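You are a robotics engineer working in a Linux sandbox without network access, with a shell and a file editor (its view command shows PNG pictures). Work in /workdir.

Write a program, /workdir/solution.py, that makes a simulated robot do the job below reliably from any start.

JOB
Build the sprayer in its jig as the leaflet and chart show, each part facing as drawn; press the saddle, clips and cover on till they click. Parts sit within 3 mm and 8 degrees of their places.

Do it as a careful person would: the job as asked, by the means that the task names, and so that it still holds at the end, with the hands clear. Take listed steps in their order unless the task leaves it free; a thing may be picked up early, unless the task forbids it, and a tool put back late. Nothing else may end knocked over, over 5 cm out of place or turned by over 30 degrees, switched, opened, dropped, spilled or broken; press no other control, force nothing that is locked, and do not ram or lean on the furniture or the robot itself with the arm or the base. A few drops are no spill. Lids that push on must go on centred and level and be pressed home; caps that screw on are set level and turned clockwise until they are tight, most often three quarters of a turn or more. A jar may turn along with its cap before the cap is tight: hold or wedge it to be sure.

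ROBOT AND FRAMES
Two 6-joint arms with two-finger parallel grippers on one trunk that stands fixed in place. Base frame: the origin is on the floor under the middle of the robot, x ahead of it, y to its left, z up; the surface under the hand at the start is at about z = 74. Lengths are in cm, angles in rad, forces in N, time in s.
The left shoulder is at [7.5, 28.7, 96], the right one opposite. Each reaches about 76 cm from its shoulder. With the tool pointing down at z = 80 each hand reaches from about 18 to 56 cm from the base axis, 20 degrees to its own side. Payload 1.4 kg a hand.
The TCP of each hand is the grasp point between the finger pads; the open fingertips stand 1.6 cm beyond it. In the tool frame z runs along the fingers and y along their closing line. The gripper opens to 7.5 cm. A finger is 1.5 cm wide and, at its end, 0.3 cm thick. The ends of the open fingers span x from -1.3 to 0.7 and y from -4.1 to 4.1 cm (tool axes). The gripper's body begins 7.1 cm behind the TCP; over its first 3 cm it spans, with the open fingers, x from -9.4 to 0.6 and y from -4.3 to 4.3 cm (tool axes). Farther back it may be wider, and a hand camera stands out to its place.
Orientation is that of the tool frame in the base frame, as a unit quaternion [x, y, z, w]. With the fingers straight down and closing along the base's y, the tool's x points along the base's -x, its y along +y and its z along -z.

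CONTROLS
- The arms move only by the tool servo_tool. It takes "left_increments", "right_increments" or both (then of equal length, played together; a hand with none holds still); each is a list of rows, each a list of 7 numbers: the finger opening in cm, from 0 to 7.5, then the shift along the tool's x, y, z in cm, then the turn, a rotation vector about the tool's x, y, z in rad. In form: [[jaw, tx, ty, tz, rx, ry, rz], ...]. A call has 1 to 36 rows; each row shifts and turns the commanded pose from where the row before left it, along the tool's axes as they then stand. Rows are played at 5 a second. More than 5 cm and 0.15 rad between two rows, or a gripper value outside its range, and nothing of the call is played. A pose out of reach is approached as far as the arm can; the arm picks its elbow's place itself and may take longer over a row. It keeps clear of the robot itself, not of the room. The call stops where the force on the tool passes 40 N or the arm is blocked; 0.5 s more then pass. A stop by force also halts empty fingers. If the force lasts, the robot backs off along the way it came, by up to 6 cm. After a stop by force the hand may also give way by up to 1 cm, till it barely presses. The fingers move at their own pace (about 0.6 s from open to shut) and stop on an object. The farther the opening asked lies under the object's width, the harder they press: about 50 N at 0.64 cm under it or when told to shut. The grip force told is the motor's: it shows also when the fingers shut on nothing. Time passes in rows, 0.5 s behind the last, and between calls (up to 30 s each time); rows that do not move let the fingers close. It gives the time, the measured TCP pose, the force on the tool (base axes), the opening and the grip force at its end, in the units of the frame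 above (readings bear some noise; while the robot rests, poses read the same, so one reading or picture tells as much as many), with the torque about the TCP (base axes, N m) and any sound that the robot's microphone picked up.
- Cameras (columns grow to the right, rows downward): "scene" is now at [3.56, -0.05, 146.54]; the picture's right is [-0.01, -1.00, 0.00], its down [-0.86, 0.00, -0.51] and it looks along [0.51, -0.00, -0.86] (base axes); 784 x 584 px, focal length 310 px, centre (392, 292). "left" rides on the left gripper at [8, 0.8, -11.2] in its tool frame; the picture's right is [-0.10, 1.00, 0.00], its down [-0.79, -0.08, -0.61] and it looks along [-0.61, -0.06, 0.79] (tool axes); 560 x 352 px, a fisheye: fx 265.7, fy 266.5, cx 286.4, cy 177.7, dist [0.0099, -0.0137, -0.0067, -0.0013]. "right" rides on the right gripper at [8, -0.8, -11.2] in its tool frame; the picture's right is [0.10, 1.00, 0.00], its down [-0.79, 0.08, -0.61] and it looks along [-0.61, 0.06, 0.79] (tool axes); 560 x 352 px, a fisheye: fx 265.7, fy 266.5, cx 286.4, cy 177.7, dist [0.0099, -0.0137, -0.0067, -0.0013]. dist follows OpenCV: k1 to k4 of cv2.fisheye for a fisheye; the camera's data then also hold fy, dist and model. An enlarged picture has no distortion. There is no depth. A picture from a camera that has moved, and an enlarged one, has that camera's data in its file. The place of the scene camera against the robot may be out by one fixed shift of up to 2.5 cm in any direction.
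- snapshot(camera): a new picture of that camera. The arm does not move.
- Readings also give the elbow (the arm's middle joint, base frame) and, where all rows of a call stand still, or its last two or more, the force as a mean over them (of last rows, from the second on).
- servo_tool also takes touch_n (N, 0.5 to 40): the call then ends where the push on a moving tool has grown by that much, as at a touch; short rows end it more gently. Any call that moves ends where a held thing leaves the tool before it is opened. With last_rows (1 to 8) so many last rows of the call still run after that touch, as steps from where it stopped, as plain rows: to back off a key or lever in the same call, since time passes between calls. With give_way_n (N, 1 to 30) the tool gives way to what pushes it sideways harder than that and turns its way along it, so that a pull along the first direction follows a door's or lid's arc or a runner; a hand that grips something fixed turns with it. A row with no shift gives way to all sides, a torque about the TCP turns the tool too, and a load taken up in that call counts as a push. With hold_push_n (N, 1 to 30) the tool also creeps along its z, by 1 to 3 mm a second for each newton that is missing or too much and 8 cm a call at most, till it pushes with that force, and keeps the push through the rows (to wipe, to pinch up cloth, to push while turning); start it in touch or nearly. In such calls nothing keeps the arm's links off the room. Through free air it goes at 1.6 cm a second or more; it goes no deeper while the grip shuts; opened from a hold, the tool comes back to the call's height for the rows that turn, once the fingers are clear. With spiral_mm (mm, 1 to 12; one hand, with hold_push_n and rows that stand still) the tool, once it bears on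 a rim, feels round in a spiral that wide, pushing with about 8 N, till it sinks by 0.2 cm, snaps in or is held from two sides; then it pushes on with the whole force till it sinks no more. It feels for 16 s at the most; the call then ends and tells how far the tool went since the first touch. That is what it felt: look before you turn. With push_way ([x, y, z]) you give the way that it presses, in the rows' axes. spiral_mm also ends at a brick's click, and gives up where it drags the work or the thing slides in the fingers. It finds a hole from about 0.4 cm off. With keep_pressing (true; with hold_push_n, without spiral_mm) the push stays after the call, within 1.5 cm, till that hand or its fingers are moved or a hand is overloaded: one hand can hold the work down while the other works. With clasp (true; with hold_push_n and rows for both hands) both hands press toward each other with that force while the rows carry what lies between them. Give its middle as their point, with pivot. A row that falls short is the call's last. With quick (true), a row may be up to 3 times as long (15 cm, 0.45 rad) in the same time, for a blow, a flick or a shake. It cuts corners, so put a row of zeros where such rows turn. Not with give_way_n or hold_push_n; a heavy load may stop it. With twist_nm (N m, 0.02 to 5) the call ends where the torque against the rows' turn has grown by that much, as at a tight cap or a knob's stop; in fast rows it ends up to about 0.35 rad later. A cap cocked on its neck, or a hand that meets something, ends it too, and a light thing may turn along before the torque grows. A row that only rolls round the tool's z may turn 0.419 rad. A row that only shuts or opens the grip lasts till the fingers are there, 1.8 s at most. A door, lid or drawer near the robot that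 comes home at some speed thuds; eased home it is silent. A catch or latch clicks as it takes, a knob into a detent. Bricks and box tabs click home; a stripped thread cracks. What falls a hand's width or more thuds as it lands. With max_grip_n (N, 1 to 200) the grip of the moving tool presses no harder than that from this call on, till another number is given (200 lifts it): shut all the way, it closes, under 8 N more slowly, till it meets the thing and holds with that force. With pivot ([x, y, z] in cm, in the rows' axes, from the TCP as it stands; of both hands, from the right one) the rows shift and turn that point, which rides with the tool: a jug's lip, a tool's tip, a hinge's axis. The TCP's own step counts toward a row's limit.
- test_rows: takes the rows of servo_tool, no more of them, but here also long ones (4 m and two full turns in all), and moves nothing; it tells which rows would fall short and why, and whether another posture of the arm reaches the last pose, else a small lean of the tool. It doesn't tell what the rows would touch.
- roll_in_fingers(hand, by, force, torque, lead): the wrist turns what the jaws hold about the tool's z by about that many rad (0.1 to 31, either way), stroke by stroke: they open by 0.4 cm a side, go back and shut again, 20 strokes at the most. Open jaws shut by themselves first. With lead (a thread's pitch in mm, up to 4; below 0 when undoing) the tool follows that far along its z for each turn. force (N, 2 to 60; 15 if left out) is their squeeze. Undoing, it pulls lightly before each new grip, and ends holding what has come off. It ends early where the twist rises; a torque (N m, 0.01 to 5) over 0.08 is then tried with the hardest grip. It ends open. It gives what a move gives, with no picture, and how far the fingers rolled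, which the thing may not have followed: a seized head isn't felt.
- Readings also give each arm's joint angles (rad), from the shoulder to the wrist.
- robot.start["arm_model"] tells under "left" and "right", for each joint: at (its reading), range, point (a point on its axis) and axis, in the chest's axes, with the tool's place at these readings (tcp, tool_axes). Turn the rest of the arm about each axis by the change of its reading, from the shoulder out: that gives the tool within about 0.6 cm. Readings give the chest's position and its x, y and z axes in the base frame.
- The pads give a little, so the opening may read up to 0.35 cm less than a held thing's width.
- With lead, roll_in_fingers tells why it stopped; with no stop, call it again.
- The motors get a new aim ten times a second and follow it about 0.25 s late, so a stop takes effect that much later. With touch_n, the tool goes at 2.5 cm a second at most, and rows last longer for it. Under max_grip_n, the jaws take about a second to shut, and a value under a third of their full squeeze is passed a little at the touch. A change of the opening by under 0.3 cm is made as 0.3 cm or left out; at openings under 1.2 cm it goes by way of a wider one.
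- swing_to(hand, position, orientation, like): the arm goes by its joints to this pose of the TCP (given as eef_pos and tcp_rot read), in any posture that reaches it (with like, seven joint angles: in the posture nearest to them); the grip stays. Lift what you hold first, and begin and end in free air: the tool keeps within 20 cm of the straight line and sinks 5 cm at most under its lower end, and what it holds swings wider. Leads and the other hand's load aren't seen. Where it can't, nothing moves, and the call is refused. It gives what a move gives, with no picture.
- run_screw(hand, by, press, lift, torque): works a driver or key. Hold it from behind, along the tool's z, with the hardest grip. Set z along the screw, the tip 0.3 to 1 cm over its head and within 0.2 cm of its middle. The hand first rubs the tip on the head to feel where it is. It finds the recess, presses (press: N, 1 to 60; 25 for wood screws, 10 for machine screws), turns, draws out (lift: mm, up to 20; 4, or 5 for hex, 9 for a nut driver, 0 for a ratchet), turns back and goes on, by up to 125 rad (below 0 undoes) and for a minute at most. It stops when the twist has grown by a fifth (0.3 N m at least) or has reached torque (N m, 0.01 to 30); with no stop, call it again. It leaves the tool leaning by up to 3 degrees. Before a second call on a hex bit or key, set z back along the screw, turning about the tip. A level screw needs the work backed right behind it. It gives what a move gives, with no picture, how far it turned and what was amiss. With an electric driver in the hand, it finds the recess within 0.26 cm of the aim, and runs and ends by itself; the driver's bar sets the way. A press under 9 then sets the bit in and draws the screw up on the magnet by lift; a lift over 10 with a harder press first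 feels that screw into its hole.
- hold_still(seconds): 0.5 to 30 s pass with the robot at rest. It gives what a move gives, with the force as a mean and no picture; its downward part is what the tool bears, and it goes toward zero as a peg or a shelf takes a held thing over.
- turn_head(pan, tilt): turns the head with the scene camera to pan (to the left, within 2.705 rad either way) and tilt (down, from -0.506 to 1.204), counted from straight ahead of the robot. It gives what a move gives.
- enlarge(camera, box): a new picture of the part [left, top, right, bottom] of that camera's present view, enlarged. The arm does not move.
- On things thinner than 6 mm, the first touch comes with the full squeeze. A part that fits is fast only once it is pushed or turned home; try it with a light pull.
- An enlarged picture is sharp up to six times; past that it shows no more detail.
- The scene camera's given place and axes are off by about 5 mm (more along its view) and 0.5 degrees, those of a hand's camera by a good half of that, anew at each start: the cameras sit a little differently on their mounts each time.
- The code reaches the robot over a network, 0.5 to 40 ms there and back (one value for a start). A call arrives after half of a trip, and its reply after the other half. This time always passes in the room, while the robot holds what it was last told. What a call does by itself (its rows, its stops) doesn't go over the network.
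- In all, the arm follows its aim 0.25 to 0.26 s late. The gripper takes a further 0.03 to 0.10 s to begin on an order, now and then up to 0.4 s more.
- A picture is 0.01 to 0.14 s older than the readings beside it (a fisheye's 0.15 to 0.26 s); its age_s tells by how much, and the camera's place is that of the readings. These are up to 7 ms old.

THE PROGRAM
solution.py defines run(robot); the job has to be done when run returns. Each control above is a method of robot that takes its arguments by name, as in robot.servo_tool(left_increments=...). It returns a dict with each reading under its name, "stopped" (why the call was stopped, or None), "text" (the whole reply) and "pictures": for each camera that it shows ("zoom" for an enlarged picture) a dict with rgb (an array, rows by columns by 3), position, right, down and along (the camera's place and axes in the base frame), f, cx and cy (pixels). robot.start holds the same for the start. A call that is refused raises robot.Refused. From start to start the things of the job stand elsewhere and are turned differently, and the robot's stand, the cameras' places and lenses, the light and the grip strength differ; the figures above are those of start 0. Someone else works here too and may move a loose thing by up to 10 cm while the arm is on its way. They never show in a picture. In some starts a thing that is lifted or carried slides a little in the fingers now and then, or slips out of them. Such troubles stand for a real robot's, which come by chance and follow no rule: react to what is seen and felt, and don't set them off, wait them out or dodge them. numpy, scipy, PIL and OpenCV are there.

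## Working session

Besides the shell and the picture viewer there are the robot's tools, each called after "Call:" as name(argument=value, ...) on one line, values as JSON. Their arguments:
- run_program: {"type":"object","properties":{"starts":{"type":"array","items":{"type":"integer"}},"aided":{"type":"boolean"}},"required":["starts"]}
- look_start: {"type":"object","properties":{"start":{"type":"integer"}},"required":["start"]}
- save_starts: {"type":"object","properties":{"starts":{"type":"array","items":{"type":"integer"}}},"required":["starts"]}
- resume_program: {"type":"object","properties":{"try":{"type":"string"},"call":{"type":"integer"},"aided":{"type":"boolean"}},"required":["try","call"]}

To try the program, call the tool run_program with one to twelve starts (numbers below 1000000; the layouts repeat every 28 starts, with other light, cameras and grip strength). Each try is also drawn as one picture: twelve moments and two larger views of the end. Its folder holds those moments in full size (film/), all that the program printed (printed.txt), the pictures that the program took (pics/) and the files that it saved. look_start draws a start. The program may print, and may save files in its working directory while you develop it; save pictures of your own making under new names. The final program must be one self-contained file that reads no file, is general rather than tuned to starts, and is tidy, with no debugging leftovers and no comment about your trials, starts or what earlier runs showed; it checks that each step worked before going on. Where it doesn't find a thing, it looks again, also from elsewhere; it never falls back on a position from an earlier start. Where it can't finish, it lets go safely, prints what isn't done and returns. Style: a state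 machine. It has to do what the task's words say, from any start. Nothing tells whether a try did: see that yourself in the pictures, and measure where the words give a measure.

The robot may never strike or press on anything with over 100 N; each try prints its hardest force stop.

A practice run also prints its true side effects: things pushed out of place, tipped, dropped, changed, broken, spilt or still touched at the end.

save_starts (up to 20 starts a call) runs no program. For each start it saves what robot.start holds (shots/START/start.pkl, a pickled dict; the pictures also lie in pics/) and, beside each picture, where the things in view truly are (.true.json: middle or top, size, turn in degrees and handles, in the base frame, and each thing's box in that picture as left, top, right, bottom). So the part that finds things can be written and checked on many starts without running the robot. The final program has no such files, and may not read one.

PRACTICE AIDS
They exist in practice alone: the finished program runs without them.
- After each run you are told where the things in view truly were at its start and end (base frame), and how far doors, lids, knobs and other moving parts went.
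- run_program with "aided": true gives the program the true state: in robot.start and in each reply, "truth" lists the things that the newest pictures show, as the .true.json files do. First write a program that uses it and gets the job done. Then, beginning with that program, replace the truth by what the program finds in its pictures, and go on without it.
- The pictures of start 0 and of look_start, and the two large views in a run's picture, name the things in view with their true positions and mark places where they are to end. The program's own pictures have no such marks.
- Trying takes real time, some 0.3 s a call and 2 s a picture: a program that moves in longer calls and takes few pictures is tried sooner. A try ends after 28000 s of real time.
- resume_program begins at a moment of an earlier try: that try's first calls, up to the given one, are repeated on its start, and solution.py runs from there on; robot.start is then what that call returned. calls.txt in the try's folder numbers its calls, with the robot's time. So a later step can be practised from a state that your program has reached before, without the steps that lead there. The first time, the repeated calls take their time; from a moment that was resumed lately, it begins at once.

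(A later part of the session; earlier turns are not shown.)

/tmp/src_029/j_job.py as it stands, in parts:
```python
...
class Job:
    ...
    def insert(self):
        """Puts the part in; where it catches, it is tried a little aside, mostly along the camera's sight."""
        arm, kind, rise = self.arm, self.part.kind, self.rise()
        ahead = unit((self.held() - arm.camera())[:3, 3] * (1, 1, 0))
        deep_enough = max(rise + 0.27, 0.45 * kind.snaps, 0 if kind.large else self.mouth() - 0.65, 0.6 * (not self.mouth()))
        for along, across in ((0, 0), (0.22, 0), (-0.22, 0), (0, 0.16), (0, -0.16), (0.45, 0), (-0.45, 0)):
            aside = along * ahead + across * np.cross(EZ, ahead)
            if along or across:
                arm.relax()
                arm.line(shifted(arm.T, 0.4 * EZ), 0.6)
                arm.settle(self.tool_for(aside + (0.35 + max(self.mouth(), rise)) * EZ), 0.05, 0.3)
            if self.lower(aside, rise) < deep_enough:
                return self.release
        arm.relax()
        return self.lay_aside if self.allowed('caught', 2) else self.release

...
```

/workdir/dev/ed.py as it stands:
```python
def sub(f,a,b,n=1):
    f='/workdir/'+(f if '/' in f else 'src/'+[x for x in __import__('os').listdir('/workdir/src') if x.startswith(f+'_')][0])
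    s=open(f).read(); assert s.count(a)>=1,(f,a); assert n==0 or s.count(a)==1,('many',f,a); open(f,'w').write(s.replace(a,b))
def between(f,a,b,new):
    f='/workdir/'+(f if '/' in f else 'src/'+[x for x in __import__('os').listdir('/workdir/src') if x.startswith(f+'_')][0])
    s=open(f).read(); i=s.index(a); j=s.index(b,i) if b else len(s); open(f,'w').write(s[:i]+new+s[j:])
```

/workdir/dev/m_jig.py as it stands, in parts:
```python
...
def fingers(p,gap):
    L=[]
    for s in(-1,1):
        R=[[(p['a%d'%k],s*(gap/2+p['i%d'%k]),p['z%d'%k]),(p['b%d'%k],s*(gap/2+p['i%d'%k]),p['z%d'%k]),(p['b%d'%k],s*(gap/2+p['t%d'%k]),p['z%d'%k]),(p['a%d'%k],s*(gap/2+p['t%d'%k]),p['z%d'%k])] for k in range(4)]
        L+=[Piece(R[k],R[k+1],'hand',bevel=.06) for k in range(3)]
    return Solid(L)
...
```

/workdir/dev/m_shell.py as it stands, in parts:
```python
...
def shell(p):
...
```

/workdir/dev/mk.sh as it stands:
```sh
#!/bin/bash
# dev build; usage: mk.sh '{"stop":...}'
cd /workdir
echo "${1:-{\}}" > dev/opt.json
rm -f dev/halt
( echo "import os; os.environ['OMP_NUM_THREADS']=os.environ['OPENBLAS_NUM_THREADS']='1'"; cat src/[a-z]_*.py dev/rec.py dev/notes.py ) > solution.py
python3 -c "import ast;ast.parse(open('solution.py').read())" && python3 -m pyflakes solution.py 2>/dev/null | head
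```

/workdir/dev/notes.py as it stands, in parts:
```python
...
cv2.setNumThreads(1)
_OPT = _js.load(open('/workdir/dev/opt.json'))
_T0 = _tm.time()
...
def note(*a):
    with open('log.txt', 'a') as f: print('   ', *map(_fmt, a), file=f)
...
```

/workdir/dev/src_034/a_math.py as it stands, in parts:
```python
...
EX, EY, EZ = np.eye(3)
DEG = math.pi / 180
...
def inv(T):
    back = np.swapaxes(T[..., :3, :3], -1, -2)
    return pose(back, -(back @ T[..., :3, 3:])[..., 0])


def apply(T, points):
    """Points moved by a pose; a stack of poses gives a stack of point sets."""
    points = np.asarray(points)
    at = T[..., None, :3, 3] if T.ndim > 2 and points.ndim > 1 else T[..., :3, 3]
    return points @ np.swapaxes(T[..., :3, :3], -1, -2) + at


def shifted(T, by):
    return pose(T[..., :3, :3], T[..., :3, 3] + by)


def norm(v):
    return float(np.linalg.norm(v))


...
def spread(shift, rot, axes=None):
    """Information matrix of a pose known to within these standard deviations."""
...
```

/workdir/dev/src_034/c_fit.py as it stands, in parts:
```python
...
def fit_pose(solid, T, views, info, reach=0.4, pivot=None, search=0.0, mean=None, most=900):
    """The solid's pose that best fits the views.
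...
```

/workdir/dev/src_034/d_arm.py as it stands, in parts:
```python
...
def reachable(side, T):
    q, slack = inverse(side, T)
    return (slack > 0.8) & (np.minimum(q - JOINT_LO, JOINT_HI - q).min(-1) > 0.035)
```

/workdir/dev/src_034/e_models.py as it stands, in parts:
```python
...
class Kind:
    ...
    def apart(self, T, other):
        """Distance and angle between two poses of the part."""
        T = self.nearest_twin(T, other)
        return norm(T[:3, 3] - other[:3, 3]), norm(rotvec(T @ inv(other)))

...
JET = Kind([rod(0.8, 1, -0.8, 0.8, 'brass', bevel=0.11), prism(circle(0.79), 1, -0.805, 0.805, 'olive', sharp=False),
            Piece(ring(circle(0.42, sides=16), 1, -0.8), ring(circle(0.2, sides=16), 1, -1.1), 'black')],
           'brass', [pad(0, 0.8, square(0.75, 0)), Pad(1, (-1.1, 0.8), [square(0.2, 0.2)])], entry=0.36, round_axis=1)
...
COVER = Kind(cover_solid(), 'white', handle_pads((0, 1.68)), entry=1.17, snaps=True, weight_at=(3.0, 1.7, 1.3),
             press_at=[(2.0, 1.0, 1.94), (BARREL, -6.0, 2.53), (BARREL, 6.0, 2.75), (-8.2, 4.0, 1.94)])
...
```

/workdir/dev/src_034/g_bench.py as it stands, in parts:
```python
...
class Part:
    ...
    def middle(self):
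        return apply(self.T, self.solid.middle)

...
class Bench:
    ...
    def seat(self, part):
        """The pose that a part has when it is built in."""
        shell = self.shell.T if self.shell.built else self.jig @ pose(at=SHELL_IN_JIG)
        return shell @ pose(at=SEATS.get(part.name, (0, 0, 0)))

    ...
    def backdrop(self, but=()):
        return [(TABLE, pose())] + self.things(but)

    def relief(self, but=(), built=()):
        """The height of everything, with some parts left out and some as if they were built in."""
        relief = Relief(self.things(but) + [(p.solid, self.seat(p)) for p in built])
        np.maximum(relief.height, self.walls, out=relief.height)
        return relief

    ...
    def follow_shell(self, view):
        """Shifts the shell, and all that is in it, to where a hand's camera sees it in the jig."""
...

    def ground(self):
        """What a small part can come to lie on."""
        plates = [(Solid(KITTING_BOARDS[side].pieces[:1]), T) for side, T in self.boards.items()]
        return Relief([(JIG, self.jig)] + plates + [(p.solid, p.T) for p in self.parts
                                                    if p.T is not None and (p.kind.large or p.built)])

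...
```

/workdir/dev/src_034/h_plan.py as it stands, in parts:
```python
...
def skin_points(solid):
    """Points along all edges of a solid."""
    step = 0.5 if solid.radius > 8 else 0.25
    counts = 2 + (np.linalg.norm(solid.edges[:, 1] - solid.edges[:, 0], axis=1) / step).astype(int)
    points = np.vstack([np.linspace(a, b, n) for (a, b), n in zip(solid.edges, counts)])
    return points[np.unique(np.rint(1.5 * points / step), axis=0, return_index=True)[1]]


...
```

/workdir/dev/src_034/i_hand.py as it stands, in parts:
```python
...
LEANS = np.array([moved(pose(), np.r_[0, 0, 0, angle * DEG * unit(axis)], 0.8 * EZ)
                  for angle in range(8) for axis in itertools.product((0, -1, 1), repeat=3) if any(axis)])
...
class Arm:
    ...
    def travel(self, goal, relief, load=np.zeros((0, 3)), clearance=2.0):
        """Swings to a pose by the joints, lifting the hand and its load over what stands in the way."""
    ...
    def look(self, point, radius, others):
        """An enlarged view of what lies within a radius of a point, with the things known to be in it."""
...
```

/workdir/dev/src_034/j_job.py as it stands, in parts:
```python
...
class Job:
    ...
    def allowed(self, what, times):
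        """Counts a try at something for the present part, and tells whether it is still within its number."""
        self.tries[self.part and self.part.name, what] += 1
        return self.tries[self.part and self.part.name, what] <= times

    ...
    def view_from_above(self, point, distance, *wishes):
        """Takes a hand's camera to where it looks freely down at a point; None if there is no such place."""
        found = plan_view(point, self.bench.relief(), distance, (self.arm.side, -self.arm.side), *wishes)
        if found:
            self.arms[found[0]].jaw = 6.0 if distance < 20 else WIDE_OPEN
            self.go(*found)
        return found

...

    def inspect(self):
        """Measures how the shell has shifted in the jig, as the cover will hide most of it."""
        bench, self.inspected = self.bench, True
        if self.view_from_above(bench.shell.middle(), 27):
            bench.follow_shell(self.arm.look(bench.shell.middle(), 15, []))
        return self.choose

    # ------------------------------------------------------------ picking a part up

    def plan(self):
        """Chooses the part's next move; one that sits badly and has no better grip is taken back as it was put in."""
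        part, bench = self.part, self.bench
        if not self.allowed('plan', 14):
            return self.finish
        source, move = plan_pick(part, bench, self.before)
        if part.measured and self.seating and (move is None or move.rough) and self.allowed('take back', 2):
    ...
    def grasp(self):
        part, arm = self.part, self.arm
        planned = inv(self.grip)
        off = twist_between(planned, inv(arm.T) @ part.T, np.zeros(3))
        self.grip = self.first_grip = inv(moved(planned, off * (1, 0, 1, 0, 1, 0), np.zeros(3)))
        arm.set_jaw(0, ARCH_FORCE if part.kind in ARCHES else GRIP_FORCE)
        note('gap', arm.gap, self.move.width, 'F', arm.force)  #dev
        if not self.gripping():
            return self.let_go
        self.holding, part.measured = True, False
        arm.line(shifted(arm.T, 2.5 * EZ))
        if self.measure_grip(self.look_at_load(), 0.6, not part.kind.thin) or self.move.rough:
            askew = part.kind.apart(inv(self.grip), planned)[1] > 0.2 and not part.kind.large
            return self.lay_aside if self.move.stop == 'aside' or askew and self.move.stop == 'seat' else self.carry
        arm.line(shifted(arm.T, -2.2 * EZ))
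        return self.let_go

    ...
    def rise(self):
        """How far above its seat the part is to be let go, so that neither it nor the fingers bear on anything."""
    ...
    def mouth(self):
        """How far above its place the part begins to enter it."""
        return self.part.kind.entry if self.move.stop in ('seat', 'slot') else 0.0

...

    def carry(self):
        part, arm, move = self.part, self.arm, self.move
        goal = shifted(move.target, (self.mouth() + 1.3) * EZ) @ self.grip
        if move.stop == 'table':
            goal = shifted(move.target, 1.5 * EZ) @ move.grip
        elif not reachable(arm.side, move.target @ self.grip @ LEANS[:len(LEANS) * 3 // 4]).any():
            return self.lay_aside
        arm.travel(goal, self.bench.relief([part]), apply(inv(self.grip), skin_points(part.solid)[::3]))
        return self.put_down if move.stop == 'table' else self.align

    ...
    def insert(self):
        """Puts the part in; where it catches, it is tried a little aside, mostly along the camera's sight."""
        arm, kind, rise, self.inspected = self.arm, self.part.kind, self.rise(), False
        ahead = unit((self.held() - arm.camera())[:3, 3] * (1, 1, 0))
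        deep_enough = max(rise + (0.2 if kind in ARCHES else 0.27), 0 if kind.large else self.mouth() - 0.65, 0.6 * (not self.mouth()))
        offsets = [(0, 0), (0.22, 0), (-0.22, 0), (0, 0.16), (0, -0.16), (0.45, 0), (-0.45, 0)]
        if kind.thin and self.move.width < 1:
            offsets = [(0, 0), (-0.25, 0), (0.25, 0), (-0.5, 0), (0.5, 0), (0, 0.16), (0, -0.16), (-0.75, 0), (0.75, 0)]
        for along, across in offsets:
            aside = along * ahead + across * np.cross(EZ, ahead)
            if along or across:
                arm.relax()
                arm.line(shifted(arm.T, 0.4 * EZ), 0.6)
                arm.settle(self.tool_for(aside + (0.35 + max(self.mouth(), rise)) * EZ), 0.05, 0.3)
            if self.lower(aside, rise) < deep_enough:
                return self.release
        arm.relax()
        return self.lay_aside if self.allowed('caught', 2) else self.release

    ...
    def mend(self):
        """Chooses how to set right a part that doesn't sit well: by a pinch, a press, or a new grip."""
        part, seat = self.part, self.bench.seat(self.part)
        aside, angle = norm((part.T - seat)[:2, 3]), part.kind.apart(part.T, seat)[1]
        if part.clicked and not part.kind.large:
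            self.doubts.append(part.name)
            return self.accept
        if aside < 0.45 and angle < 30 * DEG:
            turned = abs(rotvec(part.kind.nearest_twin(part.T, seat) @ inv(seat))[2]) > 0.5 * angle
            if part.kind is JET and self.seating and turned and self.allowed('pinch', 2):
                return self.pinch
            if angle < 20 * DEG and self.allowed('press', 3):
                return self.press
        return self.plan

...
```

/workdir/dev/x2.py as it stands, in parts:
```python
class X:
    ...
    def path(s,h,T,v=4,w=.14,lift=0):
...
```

```bash
cd /workdir/dev; cat > /tmp/e.py <<'E'
import sys;sys.path.insert(0,'/workdir/dev')
from ed import *
between('j','    def inspect(self):','    # ------------------------------------------------------------ picking','''    def inspect(self):
        """Before the cover hides it, measures how the shell has shifted and takes up again what has left its seat."""
        bench, self.inspected = self.bench, True
        if self.view_from_above(bench.shell.middle(), 27):
            view = self.arm.look(bench.shell.middle(), 15, [])
            bench.follow_shell(view)
            for part in bench.unseated(view):
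                note('UNSEATED', part.name)  #dev
                part.built = part.measured = False
        return self.choose

''')
sub('g','''    def ground(self):''','''    def unseated(self, view):
        """The small parts that count as built in, but which a hand's camera doesn't show in their seats."""
        hand, parts = view.others[-1], []
        for part in self.parts:
            if part.built and not part.kind.large:
                view.others = self.backdrop([part]) + [hand]
                fit = fit_pose(part.solid, part.T, [view], spread((0.3, 0.3, 0.1), (0.03, 0.03, 0.12)), 0.3, search=0.3)
                shift, angle = part.kind.apart(fit.T, part.T)
                parts += [part] * bool(fit.score < 0.32 or shift > 0.25 or angle > 7 * DEG)
        return parts

    def ground(self):''')
sub('j','''            if part.kind is JET and self.seating and turned and self.allowed('pinch', 2):
                return self.pinch
            if angle < 20 * DEG and self.allowed('press', 3):
                return self.press''','''            if part.kind is JET and self.seating and (turned or part.presses) and self.allowed('pinch', 2):
                return self.pinch
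            if (part.kind.snaps or part.kind is JET) and angle < 20 * DEG and self.allowed('press', 3):
                return self.press''')
sub('j','''        goal = shifted(move.target, (self.mouth() + 1.3) * EZ) @ self.grip
        if move.stop == 'table':
            goal = shifted(move.target, 1.5 * EZ) @ move.grip
        elif not reachable(arm.side, move.target @ self.grip @ LEANS[:len(LEANS) * 3 // 4]).any():
            return self.lay_aside
        arm.travel(goal, self.bench.relief([part]), apply(inv(self.grip), skin_points(part.solid)[::3]))''','''        load = apply(inv(self.grip), skin_points(part.solid)[::3])
        droop = 0.22 * np.linalg.norm(load, axis=1).max()
        goal = shifted(move.target, (self.mouth() + 1.0 + 0.7 * droop) * EZ) @ self.grip
        if move.stop == 'table':
            goal = shifted(move.target, 1.5 * EZ) @ move.grip
        elif not reachable(arm.side, move.target @ self.grip @ LEANS[:len(LEANS) * 3 // 4]).any():
            return self.lay_aside
        self.inspected = False
        arm.travel(goal, self.bench.relief([part]), load, 2.0 + droop)''')
sub('j','''    def carry(self):
''','''    def carry(self):
        """Takes the part over its next place, high enough for it to pass even if it should droop in the fingers."""
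''')
sub('j','''        arm, kind, rise, self.inspected = self.arm, self.part.kind, self.rise(), False''','''        arm, kind, rise = self.arm, self.part.kind, self.rise()''')
sub('j','''            askew = part.kind.apart(inv(self.grip), planned)[1] > 0.2 and not part.kind.large
            return self.lay_aside if self.move.stop == 'aside' or askew and self.move.stop == 'seat' else self.carry''','''            askew = part.kind.apart(inv(self.grip), planned)[1] > 0.2 and not part.kind.large
            unready = askew or part.kind is COVER and not self.inspected
            return self.lay_aside if self.move.stop == 'aside' or unready and self.move.stop == 'seat' else self.carry''')
E
python3 /tmp/e.py; grep -n "inspected" ../src/j_job.py; cat rec.py; sed -n 1,200p notes.py
```

```text
28:        self.ready = self.inspected = self.holding = self.ending = False
137:        return self.inspect if self.part.kind is COVER and not self.inspected else self.plan
212:        bench, self.inspected = self.bench, True
329:            unready = askew or part.kind is COVER and not self.inspected
412:        self.inspected = False


# ---- development recorder (not part of the final program)
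import pickle as _pk, time as _tm
np.set_printoptions(precision=3, suppress=True, linewidth=170)
class Recorder:
    def __init__(s, robot):
        s._r = robot; s.start = robot.start; s.Refused = robot.Refused; s.n = 0; s.t = robot.start['t']
        s.truth = {}; s.tag = None; s._f = open('calls.pkl', 'wb'); s._put('start', {}, robot.start); s.last = robot.start; s.tag = None
    def _put(s, name, k, r):
        r = dict(r)
        if 'pictures' in r: r['pictures'] = {c: {a: b for a, b in p.items() if a != 'rgb'} for c, p in r['pictures'].items()}
        _pk.dump((name, k, r, getattr(s, 'tag', None)), s._f); s._f.flush()
    def __getattr__(s, name):
        f = getattr(s._r, name)
        def g(**k):
            try: r = f(**k)
            except s.Refused as e:
                s._put(name, k, {'refused': str(e)}); raise
            new = {}
            for x in r.get('truth') or []: new[x['name'], sum(q[0] == x['name'] for q in new)] = x
            s.truth.update(new)
            s.n += 1; s._put(name, k, r); s.t = r.get('t', s.t); s.last = r if 't' in r else s.last
            return r
        return g


# ---- development notes (not part of the final program)
import os as _os, io as _io, json as _js, glob as _gl
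cv2.setNumThreads(1)
_OPT = _js.load(open('/workdir/dev/opt.json'))
_T0 = _tm.time()
def _fmt(a):
    if isinstance(a, np.ndarray): return '[' + ' '.join(('%.2f' if abs(a).max() > .09 else '%.3f') % x for x in a.ravel()) + ']'
    return '%.2f' % a if isinstance(a, float) else str(a)
def note(*a):
    with open('log.txt', 'a') as f: print('   ', *map(_fmt, a), file=f)
def _named():
    return {id(v): k for k, v in globals().items() if isinstance(v, (Kind, Solid, type))}
class _P(_pk.Pickler):
    def persistent_id(s, o):
        return 'robot' if isinstance(o, Recorder) else s.names.get(id(o))
class _U(_pk.Unpickler):
    def persistent_load(s, k): return s.robot if k == 'robot' else globals()[k]
def checkpoint(job, state):
    import zlib
    r = job.robot
    with open('log.txt', 'a') as f:
        print('%d t=%.0f real=%.0f %s %s' % (r.n, r.t, _tm.time() - _T0, state.__name__, job.part.name if job.part else ''), file=f)
    _os.makedirs('states', exist_ok=True)
    b = _io.BytesIO(); p = _P(b); p.names = _named()
    p.names.update({id(k.solid): n + '.solid' for n, k in globals().items() if isinstance(k, Kind)})
    p.dump((job, state.__name__, {h: {k: v for k, v in q.items()} for h, q in r.start['pictures'].items() if h != 'scene'} if 0 else None))
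    name = 'states/%05d.pkl' % r.n
    if not _os.path.exists(name): open(name, 'wb').write(zlib.compress(b.getvalue(), 1))
    stop = _OPT.get('stop')
    if stop and state.__name__ == 'choose' and any(p.built and p.name == stop for p in job.bench.parts): raise SystemExit
    if _os.path.exists('/workdir/dev/halt'): raise SystemExit
def load_state(path, robot):
    import zlib
    u = _U(_io.BytesIO(zlib.decompress(open(path, 'rb').read()))); u.robot = robot
    u.persistent_load = lambda k: robot if k == 'robot' else eval(k, globals())
    return u.load()
def resumed(robot):
    try:
        if robot.start['t'] == 0:
            job = Job(robot); job.run(job.set_up)
        else:
            run, n = _OPT['resume']; robot.n = n
            job, state, _ = load_state('/workdir/runs/%s/states/%05d.pkl' % (run, n), robot)
            _arm = globals()['Arm']; globals()['Arm'] = lambda *a: None
            fresh = Job(robot); globals()['Arm'] = _arm
            for o, new in [(job, fresh), (job.bench, Bench())] + [(p, Part(p.name, p.kind)) for p in job.bench.parts]:
                for k, v in vars(new).items(): vars(o).setdefault(k, v)
            exec(_OPT.get('patch', ''), dict(globals(), job=job))
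            if _OPT.get('x'): exec(open('/workdir/dev/' + _OPT['x']).read(), dict(globals(), job=job))
            job.run(getattr(job, _OPT.get('state') or state))
    except SystemExit:
        print('halted')
    print('calls', robot.n, 'sim', robot.t, 'real', round(_tm.time() - _T0))
    return True
def _draw(view, things):
    im = np.clip((view.raw * np.float32(view.gain) / 255) ** .8 * 255, 0, 255).astype(np.uint8)
    for s, T, col in things:
        for p in visible_edges(s, T, view, step=3, most=4000).pixels:
            u, v = np.round(p).astype(int)
            if 0 <= u < im.shape[1] and 0 <= v < im.shape[0]: im[v, u] = col
    return im
def _save(name, im):
    _os.makedirs('ov', exist_ok=True); cv2.imwrite('ov/%s.jpg' % name, im[..., ::-1], [1, 92])
def note_fit(job, what, view, part, A, B, score, solid=None, count=None, quiet=0):
    solid = solid or part.solid
    if B is None: note(what, 'NONE'); _save('%05d_%s' % (job.robot.n, what), _draw(view, [])); return
    if part is not None and not part.kind.large: B = part.kind.nearest_twin(B, A)
    H = job.arm.T; d = twist_between(A, B, H[:3, 3] if solid.radius > 8 else A[:3, 3])
    if what == 'held': d = np.r_[d[:3] @ H[:3, :3], d[3:] @ H[:3, :3]]
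    if not quiet: note(job.robot.n, what, score, d[:3], (d[3:] / DEG).round(1), '' if count is None else 'n%d' % count, 's%.1f%%' % (100 * _SIZE[0]))
    with open('fits.pkl', 'ab') as f: _pk.dump((job.robot.n, what, job.part.name, A, B, score, view.T, view.f, view.centre, H, job.arm.gap, job.arm.side, _SIZE[0], job.arm.joints, job.arm.bias), f)
    _save('%05d_%s' % (job.robot.n, what), _draw(view, [(solid, B, (255, 0, 255)), (*view.others[-1], (0, 255, 255))]))
def note_bench(job, view):
    b = job.bench
    note('survey: jig', b.jig[:2, 3], 'boards', list(b.boards), 'missing', [p.name for p in b.parts if p.T is None])
    view.others = []
    _save('%05d_survey' % job.robot.n, cv2.resize(_draw(view, [(s, T, (255, 0, 255)) for s, T in b.things()]), None, fx=.6, fy=.6, interpolation=cv2.INTER_AREA))
def _desc(side, T):
    q, s = inverse(side, T)
    return '%s t%.0f az%.0f r%.0f sl%.1f' % (_fmt(T[:3, 3]), angle_between(T[:3, 2], -EZ) / DEG, math.atan2(T[1, 2], T[0, 2]) / DEG, abs(math.asin(T[2, 1])) / DEG, s)
def note_move(job, source):
    m = job.move
    if m is None: return note('NO PLAN')
    note('LR'[m.side < 0], 'w%.1f c%.1f' % (m.width, m.cost), _desc(m.side, source @ m.grip), '->', _desc(m.side, m.target @ m.grip), m.stop + ' ROUGH' * m.rough)
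def note_stop(job):
    import sys
    note('STOPPED', repr(sys.exc_info()[1])[:200], 'gap', job.arm.gap, job.arm.force)
    if not isinstance(sys.exc_info()[1], Stopped):
        import traceback; note('TRACE', traceback.format_exc()[-700:])
def _truth(job, name):
    xs = [x for k, x in job.robot.truth.items() if k[0] in name]
    return xs
def note_truth(job, final=False):
    p = job.part; sh = _truth(job, 'lower shell')
    if not sh: return
    sh = sh[0]; S = pose(rz((sh['yaw'] + 90) * DEG), sh['centre']) @ pose(at=-SHELL.solid.middle - (.1, .07, -.1))
    want = np.array(SEATS.get(p.name, (0, 0, 0))) + p.solid.middle
    if p is job.bench.shell: return note('TRUTH shell', sh['centre'], sh['yaw'], sh['tilt'])
    xs = [(apply(inv(S), x['centre']) - want, x) for x in _truth(job, p.name)]
    if xs:
        d, x = min(xs, key=lambda a: norm(a[0]))
        note('FINAL' if final else 'TRUTH', p.name, d, 'yaw %.0f tilt %d' % (x['yaw'] - sh['yaw'], x['tilt']))
_KNOWN = ('t:', 'left', 'right', 'chest', 'head', 'stops so far', 'pictures')
def note_reply(reply):
    extra = [l for l in reply['text'].split('\n') if not l.startswith(_KNOWN)]
    if extra or reply['stopped']: note('REPLY', reply['t'], reply['stopped'], [k for k in reply if not k.startswith(_KNOWN + ('truth', 'stopped', 'text')) and k != 't'], extra)
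_SIZE = [0]
def note_size(x): _SIZE[0] = x
def true_of(job, name):
    return ' '.join('%s y%.0f t%d' % (x['centre'], x['yaw'], x['tilt']) for x in job.robot.last.get('truth') or [] if name in x['name'])
```

```bash
cd /workdir; dev/mk.sh '{}'
```

```text
(no output)
```

Call:
run_program(starts=[20,21,22,23,24,25,26,27], aided=false)

```text
start 20: the program ran to its end; ended at 903 s after 625 calls; force stops 0; side effects: none; picture: runs/035_start20/film.png
truly, at the start (base frame, cm): lower shell middle [68.5, 27.0, 75.8], turned -86.0 degrees; pump motor middle [49.6, 59.2, 75.3], turned 80.0 degrees; water pump middle [40.3, 4.3, 75.3], turned 0.0 degrees; inline filter middle [45.0, 20.6, 74.9], turned -168.0 degrees; inlet valve middle [43.1, 15.9, 75.0], turned 140.0 degrees; lamp board middle [44.5, 40.3, 76.4], turned -89.0 degrees; brass jet middle [42.3, 22.7, 74.8], turned 46.0 degrees; battery cell middle [74.7, -5.6, 75.4], turned 59.0 degrees; control board middle [48.6, -18.7, 76.1], turned -90.0 degrees; charging board middle [51.3, -24.8, 76.1], turned -90.0 degrees; trigger switch middle [45.1, -9.4, 75.5], turned -77.0 degrees; motor saddle middle [57.8, 9.7, 75.6], turned 178.0 degrees; cell clip middle [56.5, -40.9, 74.6], turned -13.0 degrees; cell clip middle [46.0, 0.8, 74.6], turned 133.0 degrees; vented cover middle [70.4, -22.3, 75.3], turned 100.0 degrees; kitting board middle [48.6, -23.3, 75.0], turned -90.0 degrees
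truly, at the end (base frame, cm): lower shell middle [60.7, 7.0, 77.3], turned -90.0 degrees; pump motor middle [66.7, 13.3, 78.0], turned -91.0 degrees; water pump middle [66.8, 8.7, 78.1], turned -90.0 degrees; inline filter middle [66.6, 4.6, 78.0], turned -90.0 degrees; inlet valve middle [65.9, 0.9, 78.2], turned -90.0 degrees; lamp board middle [66.6, -1.0, 78.0], turned -90.0 degrees; brass jet middle [66.7, -2.8, 77.9], turned -87.0 degrees; battery cell middle [74.7, -5.6, 75.4], turned 59.0 degrees; control board middle [48.6, -18.7, 76.1], turned -90.0 degrees; charging board middle [51.3, -24.8, 76.1], turned -90.0 degrees; trigger switch middle [62.9, 11.0, 78.3], turned -90.0 degrees; motor saddle middle [46.0, 29.3, 75.4], turned -158.0 degrees; cell clip middle [56.5, -40.9, 74.6], turned -13.0 degrees; cell clip middle [46.0, 0.8, 74.6], turned 133.0 degrees; vented cover middle [70.4, -22.3, 75.3], turned 100.0 degrees; kitting board middle [47.1, 37.9, 75.0], turned -89.0 degrees
Not done: battery cell, charging board, control board, far cell clip, near cell clip, motor saddle, vented cover
calls 625 sim 903.0 real 1283

start 21: the program ran to its end; ended at 1433 s after 990 calls; force stops 0; side effects: none; picture: runs/035_start21/film.png
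truly, at the start (base frame, cm): lower shell middle [59.8, 39.5, 75.8], turned -82.0 degrees; pump motor middle [47.3, 16.4, 76.3], turned 20.0 degrees; water pump middle [45.5, 56.4, 75.3], turned -136.0 degrees; inline filter middle [45.3, 35.1, 74.9], turned -107.0 degrees; inlet valve middle [29.7, 48.4, 75.6], turned 87.0 degrees; lamp board middle [35.0, 43.8, 76.4], turned -88.0 degrees; brass jet middle [42.4, 47.9, 75.6], turned -70.0 degrees; battery cell middle [38.5, -38.3, 74.9], turned 168.0 degrees; control board middle [37.6, -13.6, 76.1], turned -88.0 degrees; charging board middle [40.4, -19.7, 76.1], turned -88.0 degrees; trigger switch middle [45.0, -23.4, 75.1], turned -122.0 degrees; motor saddle middle [36.3, 63.5, 74.6], turned -174.0 degrees; cell clip middle [32.3, 4.6, 74.6], turned 111.0 degrees; cell clip middle [33.8, -40.4, 74.6], turned -105.0 degrees; vented cover middle [59.6, -19.7, 75.3], turned -80.0 degrees; kitting board middle [37.7, 41.4, 75.0], turned -88.0 degrees
truly, at the end (base frame, cm): lower shell middle [50.8, 11.9, 77.3], turned -91.0 degrees; pump motor middle [56.8, 18.2, 78.0], turned -91.0 degrees; water pump middle [56.7, 13.6, 78.1], turned -92.0 degrees; inline filter middle [56.7, 9.5, 78.0], turned -91.0 degrees; inlet valve middle [55.9, 5.8, 78.2], turned -91.0 degrees; lamp board middle [56.6, 3.9, 78.0], turned -91.0 degrees; brass jet middle [56.5, 2.1, 77.9], turned -92.0 degrees; battery cell middle [47.6, 19.5, 78.2], turned -91.0 degrees; control board middle [47.7, 12.9, 78.0], turned -91.0 degrees; charging board middle [42.6, 16.8, 78.0], turned -91.0 degrees; trigger switch middle [52.9, 15.9, 78.3], turned -91.0 degrees; motor saddle middle [56.8, 18.5, 78.6], turned 90.0 degrees; cell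 clip middle [46.1, 19.5, 78.5], turned 89.0 degrees; cell clip middle [49.1, 19.4, 78.5], turned 89.0 degrees; vented cover middle [50.8, 11.9, 79.3], turned -90.0 degrees; kitting board middle [37.7, 41.4, 75.0], turned -88.0 degrees
The sprayer is built.
calls 990 sim 1433.4 real 1890

start 22: the program ran to its end; ended at 1318 s after 919 calls; force stops 0; side effects: none; picture: runs/035_start22/film.png
truly, at the start (base frame, cm): lower shell middle [55.7, 36.0, 75.8], turned -88.0 degrees; pump motor middle [41.8, 49.5, 76.1], turned 119.0 degrees; water pump middle [35.2, 32.6, 76.0], turned 65.0 degrees; inline filter middle [34.0, 22.2, 74.9], turned -59.0 degrees; inlet valve middle [58.1, 53.4, 75.0], turned -63.0 degrees; lamp board middle [35.8, 48.0, 76.4], turned -90.0 degrees; brass jet middle [48.7, 14.3, 75.8], turned -14.0 degrees; battery cell middle [63.8, 7.4, 75.5], turned -77.0 degrees; control board middle [37.1, -14.7, 76.1], turned -93.0 degrees; charging board middle [39.5, -21.0, 76.1], turned -93.0 degrees; trigger switch middle [53.2, -0.3, 76.1], turned -74.0 degrees; motor saddle middle [37.3, 59.1, 75.0], turned 135.0 degrees; cell clip middle [36.4, 19.6, 74.6], turned -13.0 degrees; cell clip middle [32.0, -6.3, 75.2], turned 99.0 degrees; vented cover middle [60.8, -21.6, 75.3], turned -100.0 degrees; kitting board middle [36.9, -19.4, 75.0], turned -93.0 degrees
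truly, at the end (base frame, cm): lower shell middle [50.8, 12.0, 77.3], turned -90.0 degrees; pump motor middle [56.8, 18.3, 78.0], turned -91.0 degrees; water pump middle [56.8, 13.8, 78.1], turned -90.0 degrees; inline filter middle [56.8, 9.6, 78.0], turned -90.0 degrees; lamp board middle [56.7, 4.0, 78.0], turned -90.0 degrees; control board middle [47.8, 12.9, 78.0], turned -90.0 degrees; charging board middle [42.6, 16.7, 78.0], turned -90.0 degrees; trigger switch middle [53.0, 16.0, 78.3], turned 90.0 degrees; motor saddle middle [56.8, 18.6, 78.6], turned 90.0 degrees; cell clip middle [49.1, 19.5, 78.5], turned 89.0 degrees; cell clip middle [46.1, 19.5, 78.5], turned 90.0 degrees; vented cover middle [50.8, 11.9, 79.3], turned -90.0 degrees; kitting board middle [38.3, 45.4, 75.0], turned -90.0 degrees
The sprayer is built.
calls 919 sim 1317.8 real 1759

start 23: the program ran to its end; ended at 351 s after 176 calls; force stops 0; side effects: none; picture: runs/035_start23/film.png
truly, at the start (base frame, cm): lower shell middle [66.3, 23.3, 75.8], turned -96.0 degrees; pump motor middle [37.5, 41.7, 75.3], turned -54.0 degrees; water pump middle [57.5, -7.8, 76.3], turned 64.0 degrees; inline filter middle [70.4, -5.6, 74.9], turned -38.0 degrees; inlet valve middle [35.9, 10.4, 75.0], turned -44.0 degrees; lamp board middle [41.8, 23.4, 76.4], turned -91.0 degrees; brass jet middle [37.4, -10.5, 74.8], turned -80.0 degrees; battery cell middle [38.2, 3.6, 74.9], turned -141.0 degrees; control board middle [43.3, -33.9, 76.1], turned -92.0 degrees; charging board middle [45.8, -40.1, 76.1], turned -92.0 degrees; trigger switch middle [59.8, -54.3, 75.1], turned -5.0 degrees; motor saddle middle [36.0, 18.1, 74.6], turned -141.0 degrees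; cell clip middle [48.7, -41.4, 75.4], turned -63.0 degrees; cell clip middle [49.5, -36.4, 75.1], turned -113.0 degrees; vented cover middle [62.0, -37.2, 75.3], turned -91.0 degrees; kitting board middle [43.2, -38.6, 75.0], turned -92.0 degrees
truly, at the end (base frame, cm): lower shell middle [66.3, 23.3, 75.8], turned -96.0 degrees; pump motor middle [37.5, 41.7, 75.3], turned -54.0 degrees; water pump middle [39.1, -18.6, 75.3], turned -61.0 degrees; inline filter middle [72.0, -4.8, 74.9], turned -12.0 degrees; inlet valve middle [35.9, 10.4, 75.0], turned -44.0 degrees; lamp board middle [41.8, 23.4, 76.4], turned -91.0 degrees; brass jet middle [37.4, -10.5, 74.8], turned -80.0 degrees; battery cell middle [38.2, 3.6, 74.9], turned -141.0 degrees; control board middle [43.3, -33.9, 76.1], turned -92.0 degrees; charging board middle [45.8, -40.1, 76.1], turned -92.0 degrees; trigger switch middle [59.8, -54.3, 75.1], turned -5.0 degrees; motor saddle middle [36.0, 18.1, 74.6], turned -141.0 degrees; cell clip middle [48.7, -41.4, 75.4], turned -63.0 degrees; cell clip middle [49.5, -36.4, 75.1], turned -113.0 degrees; vented cover middle [62.0, -37.2, 75.3], turned -91.0 degrees; kitting board middle [43.2, -38.6, 75.0], turned -92.0 degrees
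Not done: lower shell, water pump, pump motor, inlet valve, inline filter, brass jet, lamp board, trigger switch, battery cell, charging board, control board, far cell clip, near cell clip, motor saddle, vented cover
calls 176 sim 350.6 real 471

start 24: the program ran to its end; ended at 1368 s after 932 calls; force stops 0; side effects: none; picture: runs/035_start24/film.png
truly, at the start (base frame, cm): lower shell middle [65.7, 42.4, 75.8], turned -77.0 degrees; pump motor middle [42.1, 24.3, 75.3], turned 77.0 degrees; water pump middle [39.4, 13.5, 75.3], turned 77.0 degrees; inline filter middle [53.7, 8.4, 75.9], turned -74.0 degrees; inlet valve middle [45.0, 61.4, 75.0], turned 139.0 degrees; lamp board middle [40.7, 45.0, 76.4], turned -90.0 degrees; brass jet middle [47.7, 42.6, 75.6], turned -65.0 degrees; battery cell middle [37.8, -28.5, 75.7], turned -131.0 degrees; control board middle [42.0, -15.7, 76.1], turned -95.0 degrees; charging board middle [44.1, -22.1, 76.1], turned -95.0 degrees; trigger switch middle [37.1, 1.4, 75.1], turned 105.0 degrees; motor saddle middle [55.3, 24.6, 75.6], turned 86.0 degrees; cell clip middle [46.1, -10.6, 75.4], turned 139.0 degrees; cell clip middle [41.4, -2.3, 74.6], turned 133.0 degrees; vented cover middle [60.1, -15.5, 75.3], turned -89.0 degrees; kitting board middle [43.3, 42.5, 75.0], turned -90.0 degrees
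truly, at the end (base frame, cm): lower shell middle [55.8, 12.0, 77.3], turned -91.0 degrees; pump motor middle [61.9, 18.2, 78.0], turned -91.0 degrees; water pump middle [61.8, 13.7, 78.1], turned -91.0 degrees; inline filter middle [61.7, 9.6, 78.0], turned -90.0 degrees; inlet valve middle [60.9, 5.9, 78.2], turned -91.0 degrees; lamp board middle [61.6, 3.9, 78.0], turned -91.0 degrees; brass jet middle [61.6, 2.1, 77.9], turned -91.0 degrees; battery cell middle [52.7, 19.5, 78.2], turned -91.0 degrees; control board middle [52.8, 12.9, 78.0], turned -91.0 degrees; charging board middle [47.6, 16.8, 78.0], turned -91.0 degrees; trigger switch middle [58.0, 15.9, 78.3], turned 89.0 degrees; motor saddle middle [61.9, 18.6, 78.6], turned 89.0 degrees; cell clip middle [51.2, 19.5, 78.5], turned 88.0 degrees; cell clip middle [54.2, 19.5, 78.5], turned 89.0 degrees; vented cover middle [55.8, 11.9, 79.3], turned -91.0 degrees; kitting board middle [43.3, 42.5, 75.0], turned -90.0 degrees
The sprayer is built.
calls 932 sim 1367.9 real 1787

start 25: the program ran to its end; ended at 1487 s after 1022 calls; force stops 0; side effects: none; picture: runs/035_start25/film.png
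truly, at the start (base frame, cm): lower shell middle [67.4, 28.3, 75.8], turned -85.0 degrees; pump motor middle [41.1, 24.5, 75.7], turned -155.0 degrees; water pump middle [62.5, 7.0, 76.3], turned -118.0 degrees; inline filter middle [51.4, 33.7, 75.7], turned 124.0 degrees; inlet valve middle [43.8, 49.4, 75.0], turned 35.0 degrees; lamp board middle [45.7, 35.0, 76.4], turned -90.0 degrees; brass jet middle [43.5, 15.1, 74.8], turned -59.0 degrees; battery cell middle [49.3, -40.2, 75.7], turned -130.0 degrees; control board middle [48.3, -23.8, 76.1], turned -90.0 degrees; charging board middle [50.9, -30.0, 76.1], turned -90.0 degrees; trigger switch middle [41.2, -3.9, 75.1], turned -118.0 degrees; motor saddle middle [50.0, -5.9, 75.6], turned -174.0 degrees; cell clip middle [74.7, -10.8, 74.6], turned 138.0 degrees; cell clip middle [55.2, -46.9, 74.6], turned 58.0 degrees; vented cover middle [67.4, -24.7, 75.3], turned -179.0 degrees; kitting board middle [48.3, 32.5, 75.0], turned -90.0 degrees
truly, at the end (base frame, cm): lower shell middle [60.8, 2.0, 77.3], turned -91.0 degrees; pump motor middle [66.9, 8.2, 78.0], turned -91.0 degrees; water pump middle [66.8, 3.6, 78.1], turned -91.0 degrees; inlet valve middle [65.9, -4.2, 78.2], turned -91.0 degrees; lamp board middle [66.6, -6.1, 78.0], turned -91.0 degrees; brass jet middle [66.5, -7.9, 77.9], turned -92.0 degrees; battery cell middle [57.7, 9.5, 78.2], turned -91.0 degrees; control board middle [57.8, 3.0, 78.0], turned -91.0 degrees; charging board middle [52.7, 6.9, 78.0], turned -91.0 degrees; trigger switch middle [63.0, 5.9, 78.3], turned -91.0 degrees; motor saddle middle [66.9, 8.6, 78.6], turned -91.0 degrees; cell clip middle [56.2, 9.6, 78.5], turned 88.0 degrees; vented cover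 middle [60.8, 1.9, 79.4], turned -90.0 degrees; kitting board middle [48.3, 32.5, 75.0], turned -90.0 degrees
The sprayer is built.
calls 1022 sim 1486.8 real 1923

start 26: the program ran to its end; ended at 1403 s after 964 calls; force stops 0; side effects: none; picture: runs/035_start26/film.png
truly, at the start (base frame, cm): lower shell middle [61.4, 40.5, 75.8], turned -94.0 degrees; pump motor middle [38.9, 21.0, 75.3], turned 72.0 degrees; water pump middle [39.0, 51.5, 76.1], turned -115.0 degrees; inline filter middle [52.1, 14.3, 75.9], turned 53.0 degrees; inlet valve middle [53.0, 60.7, 75.0], turned -125.0 degrees; lamp board middle [39.4, 44.3, 76.4], turned -89.0 degrees; brass jet middle [41.9, 7.0, 74.8], turned -103.0 degrees; battery cell middle [60.8, 8.6, 75.9], turned 81.0 degrees; control board middle [47.4, -12.9, 76.1], turned -96.0 degrees; charging board middle [49.4, -19.3, 76.1], turned -96.0 degrees; trigger switch middle [37.5, -2.1, 75.1], turned 31.0 degrees; motor saddle middle [39.8, 13.4, 74.6], turned -9.0 degrees; cell clip middle [37.9, 8.0, 74.6], turned -55.0 degrees; cell clip middle [53.3, 4.2, 75.6], turned 160.0 degrees; vented cover middle [66.1, -19.8, 75.3], turned -94.0 degrees; kitting board middle [42.0, 41.8, 75.0], turned -89.0 degrees
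truly, at the end (base frame, cm): lower shell middle [55.9, 12.0, 77.3], turned -90.0 degrees; pump motor middle [62.0, 18.3, 78.0], turned -91.0 degrees; water pump middle [62.0, 13.7, 78.1], turned -90.0 degrees; inline filter middle [61.8, 9.6, 78.0], turned 90.0 degrees; inlet valve middle [61.2, 5.9, 78.2], turned -90.0 degrees; lamp board middle [61.9, 4.0, 78.0], turned -91.0 degrees; brass jet middle [61.9, 2.2, 77.9], turned -90.0 degrees; battery cell middle [52.7, 19.5, 78.2], turned -90.0 degrees; control board middle [53.0, 12.9, 78.0], turned -91.0 degrees; charging board middle [47.8, 16.7, 78.0], turned -91.0 degrees; trigger switch middle [58.1, 15.9, 78.3], turned -91.0 degrees; motor saddle middle [62.0, 18.6, 78.6], turned -91.0 degrees; cell clip middle [51.2, 19.5, 78.5], turned 90.0 degrees; vented cover middle [55.9, 11.9, 79.3], turned -90.0 degrees; kitting board middle [42.0, 41.8, 75.0], turned -89.0 degrees; nozzle sleeve middle [0.4, -84.9, 87.1], turned 102.0 degrees
The sprayer is built.
calls 964 sim 1402.7 real 1838

start 27: the program ran to its end; ended at 740 s after 452 calls; force stops 0; side effects: none; picture: runs/035_start27/film.png
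truly, at the start (base frame, cm): lower shell middle [57.4, 37.9, 75.8], turned -89.0 degrees; pump motor middle [46.9, 23.0, 75.4], turned -123.0 degrees; water pump middle [31.1, 45.1, 75.3], turned 102.0 degrees; inline filter middle [36.4, 16.0, 74.9], turned -5.0 degrees; inlet valve middle [41.5, 55.7, 75.0], turned 164.0 degrees; lamp board middle [36.8, 37.5, 76.4], turned -89.0 degrees; brass jet middle [66.8, 6.3, 74.8], turned -152.0 degrees; battery cell middle [61.2, -12.3, 74.9], turned -17.0 degrees; control board middle [37.9, -18.2, 76.1], turned -91.0 degrees; charging board middle [40.4, -24.3, 76.1], turned -91.0 degrees; trigger switch middle [50.9, 3.7, 76.1], turned -71.0 degrees; motor saddle middle [32.7, 24.8, 75.1], turned 150.0 degrees; cell clip middle [32.9, -2.2, 74.6], turned 122.0 degrees; cell clip middle [45.9, 1.9, 75.6], turned -121.0 degrees; vented cover middle [60.3, -34.3, 75.3], turned -67.0 degrees; kitting board middle [39.5, 35.0, 75.0], turned -89.0 degrees
truly, at the end (base frame, cm): lower shell middle [50.8, 7.0, 77.3], turned -90.0 degrees; pump motor middle [56.7, 13.4, 78.0], turned -90.0 degrees; water pump middle [56.8, 8.8, 78.1], turned -90.0 degrees; inline filter middle [56.8, 4.7, 78.0], turned 90.0 degrees; inlet valve middle [56.0, 1.0, 78.2], turned -89.0 degrees; lamp board middle [36.8, 37.5, 76.4], turned -89.0 degrees; brass jet middle [45.7, -9.5, 74.9], turned 121.0 degrees; battery cell middle [61.2, -12.3, 74.9], turned -17.0 degrees; control board middle [37.9, -18.2, 76.1], turned -91.0 degrees; charging board middle [40.4, -24.3, 76.1], turned -91.0 degrees; trigger switch middle [33.9, 6.6, 75.1], turned -88.0 degrees; motor saddle middle [32.7, 24.8, 75.1], turned 150.0 degrees; cell clip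 middle [32.9, -2.2, 74.6], turned 122.0 degrees; cell clip middle [45.9, 1.9, 75.6], turned -121.0 degrees; vented cover middle [60.3, -34.3, 75.3], turned -67.0 degrees; kitting board middle [39.5, 35.0, 75.0], turned -89.0 degrees
Not done: brass jet, lamp board, trigger switch, battery cell, charging board, control board, far cell clip, near cell clip, motor saddle, vented cover
calls 452 sim 739.9 real 986
```

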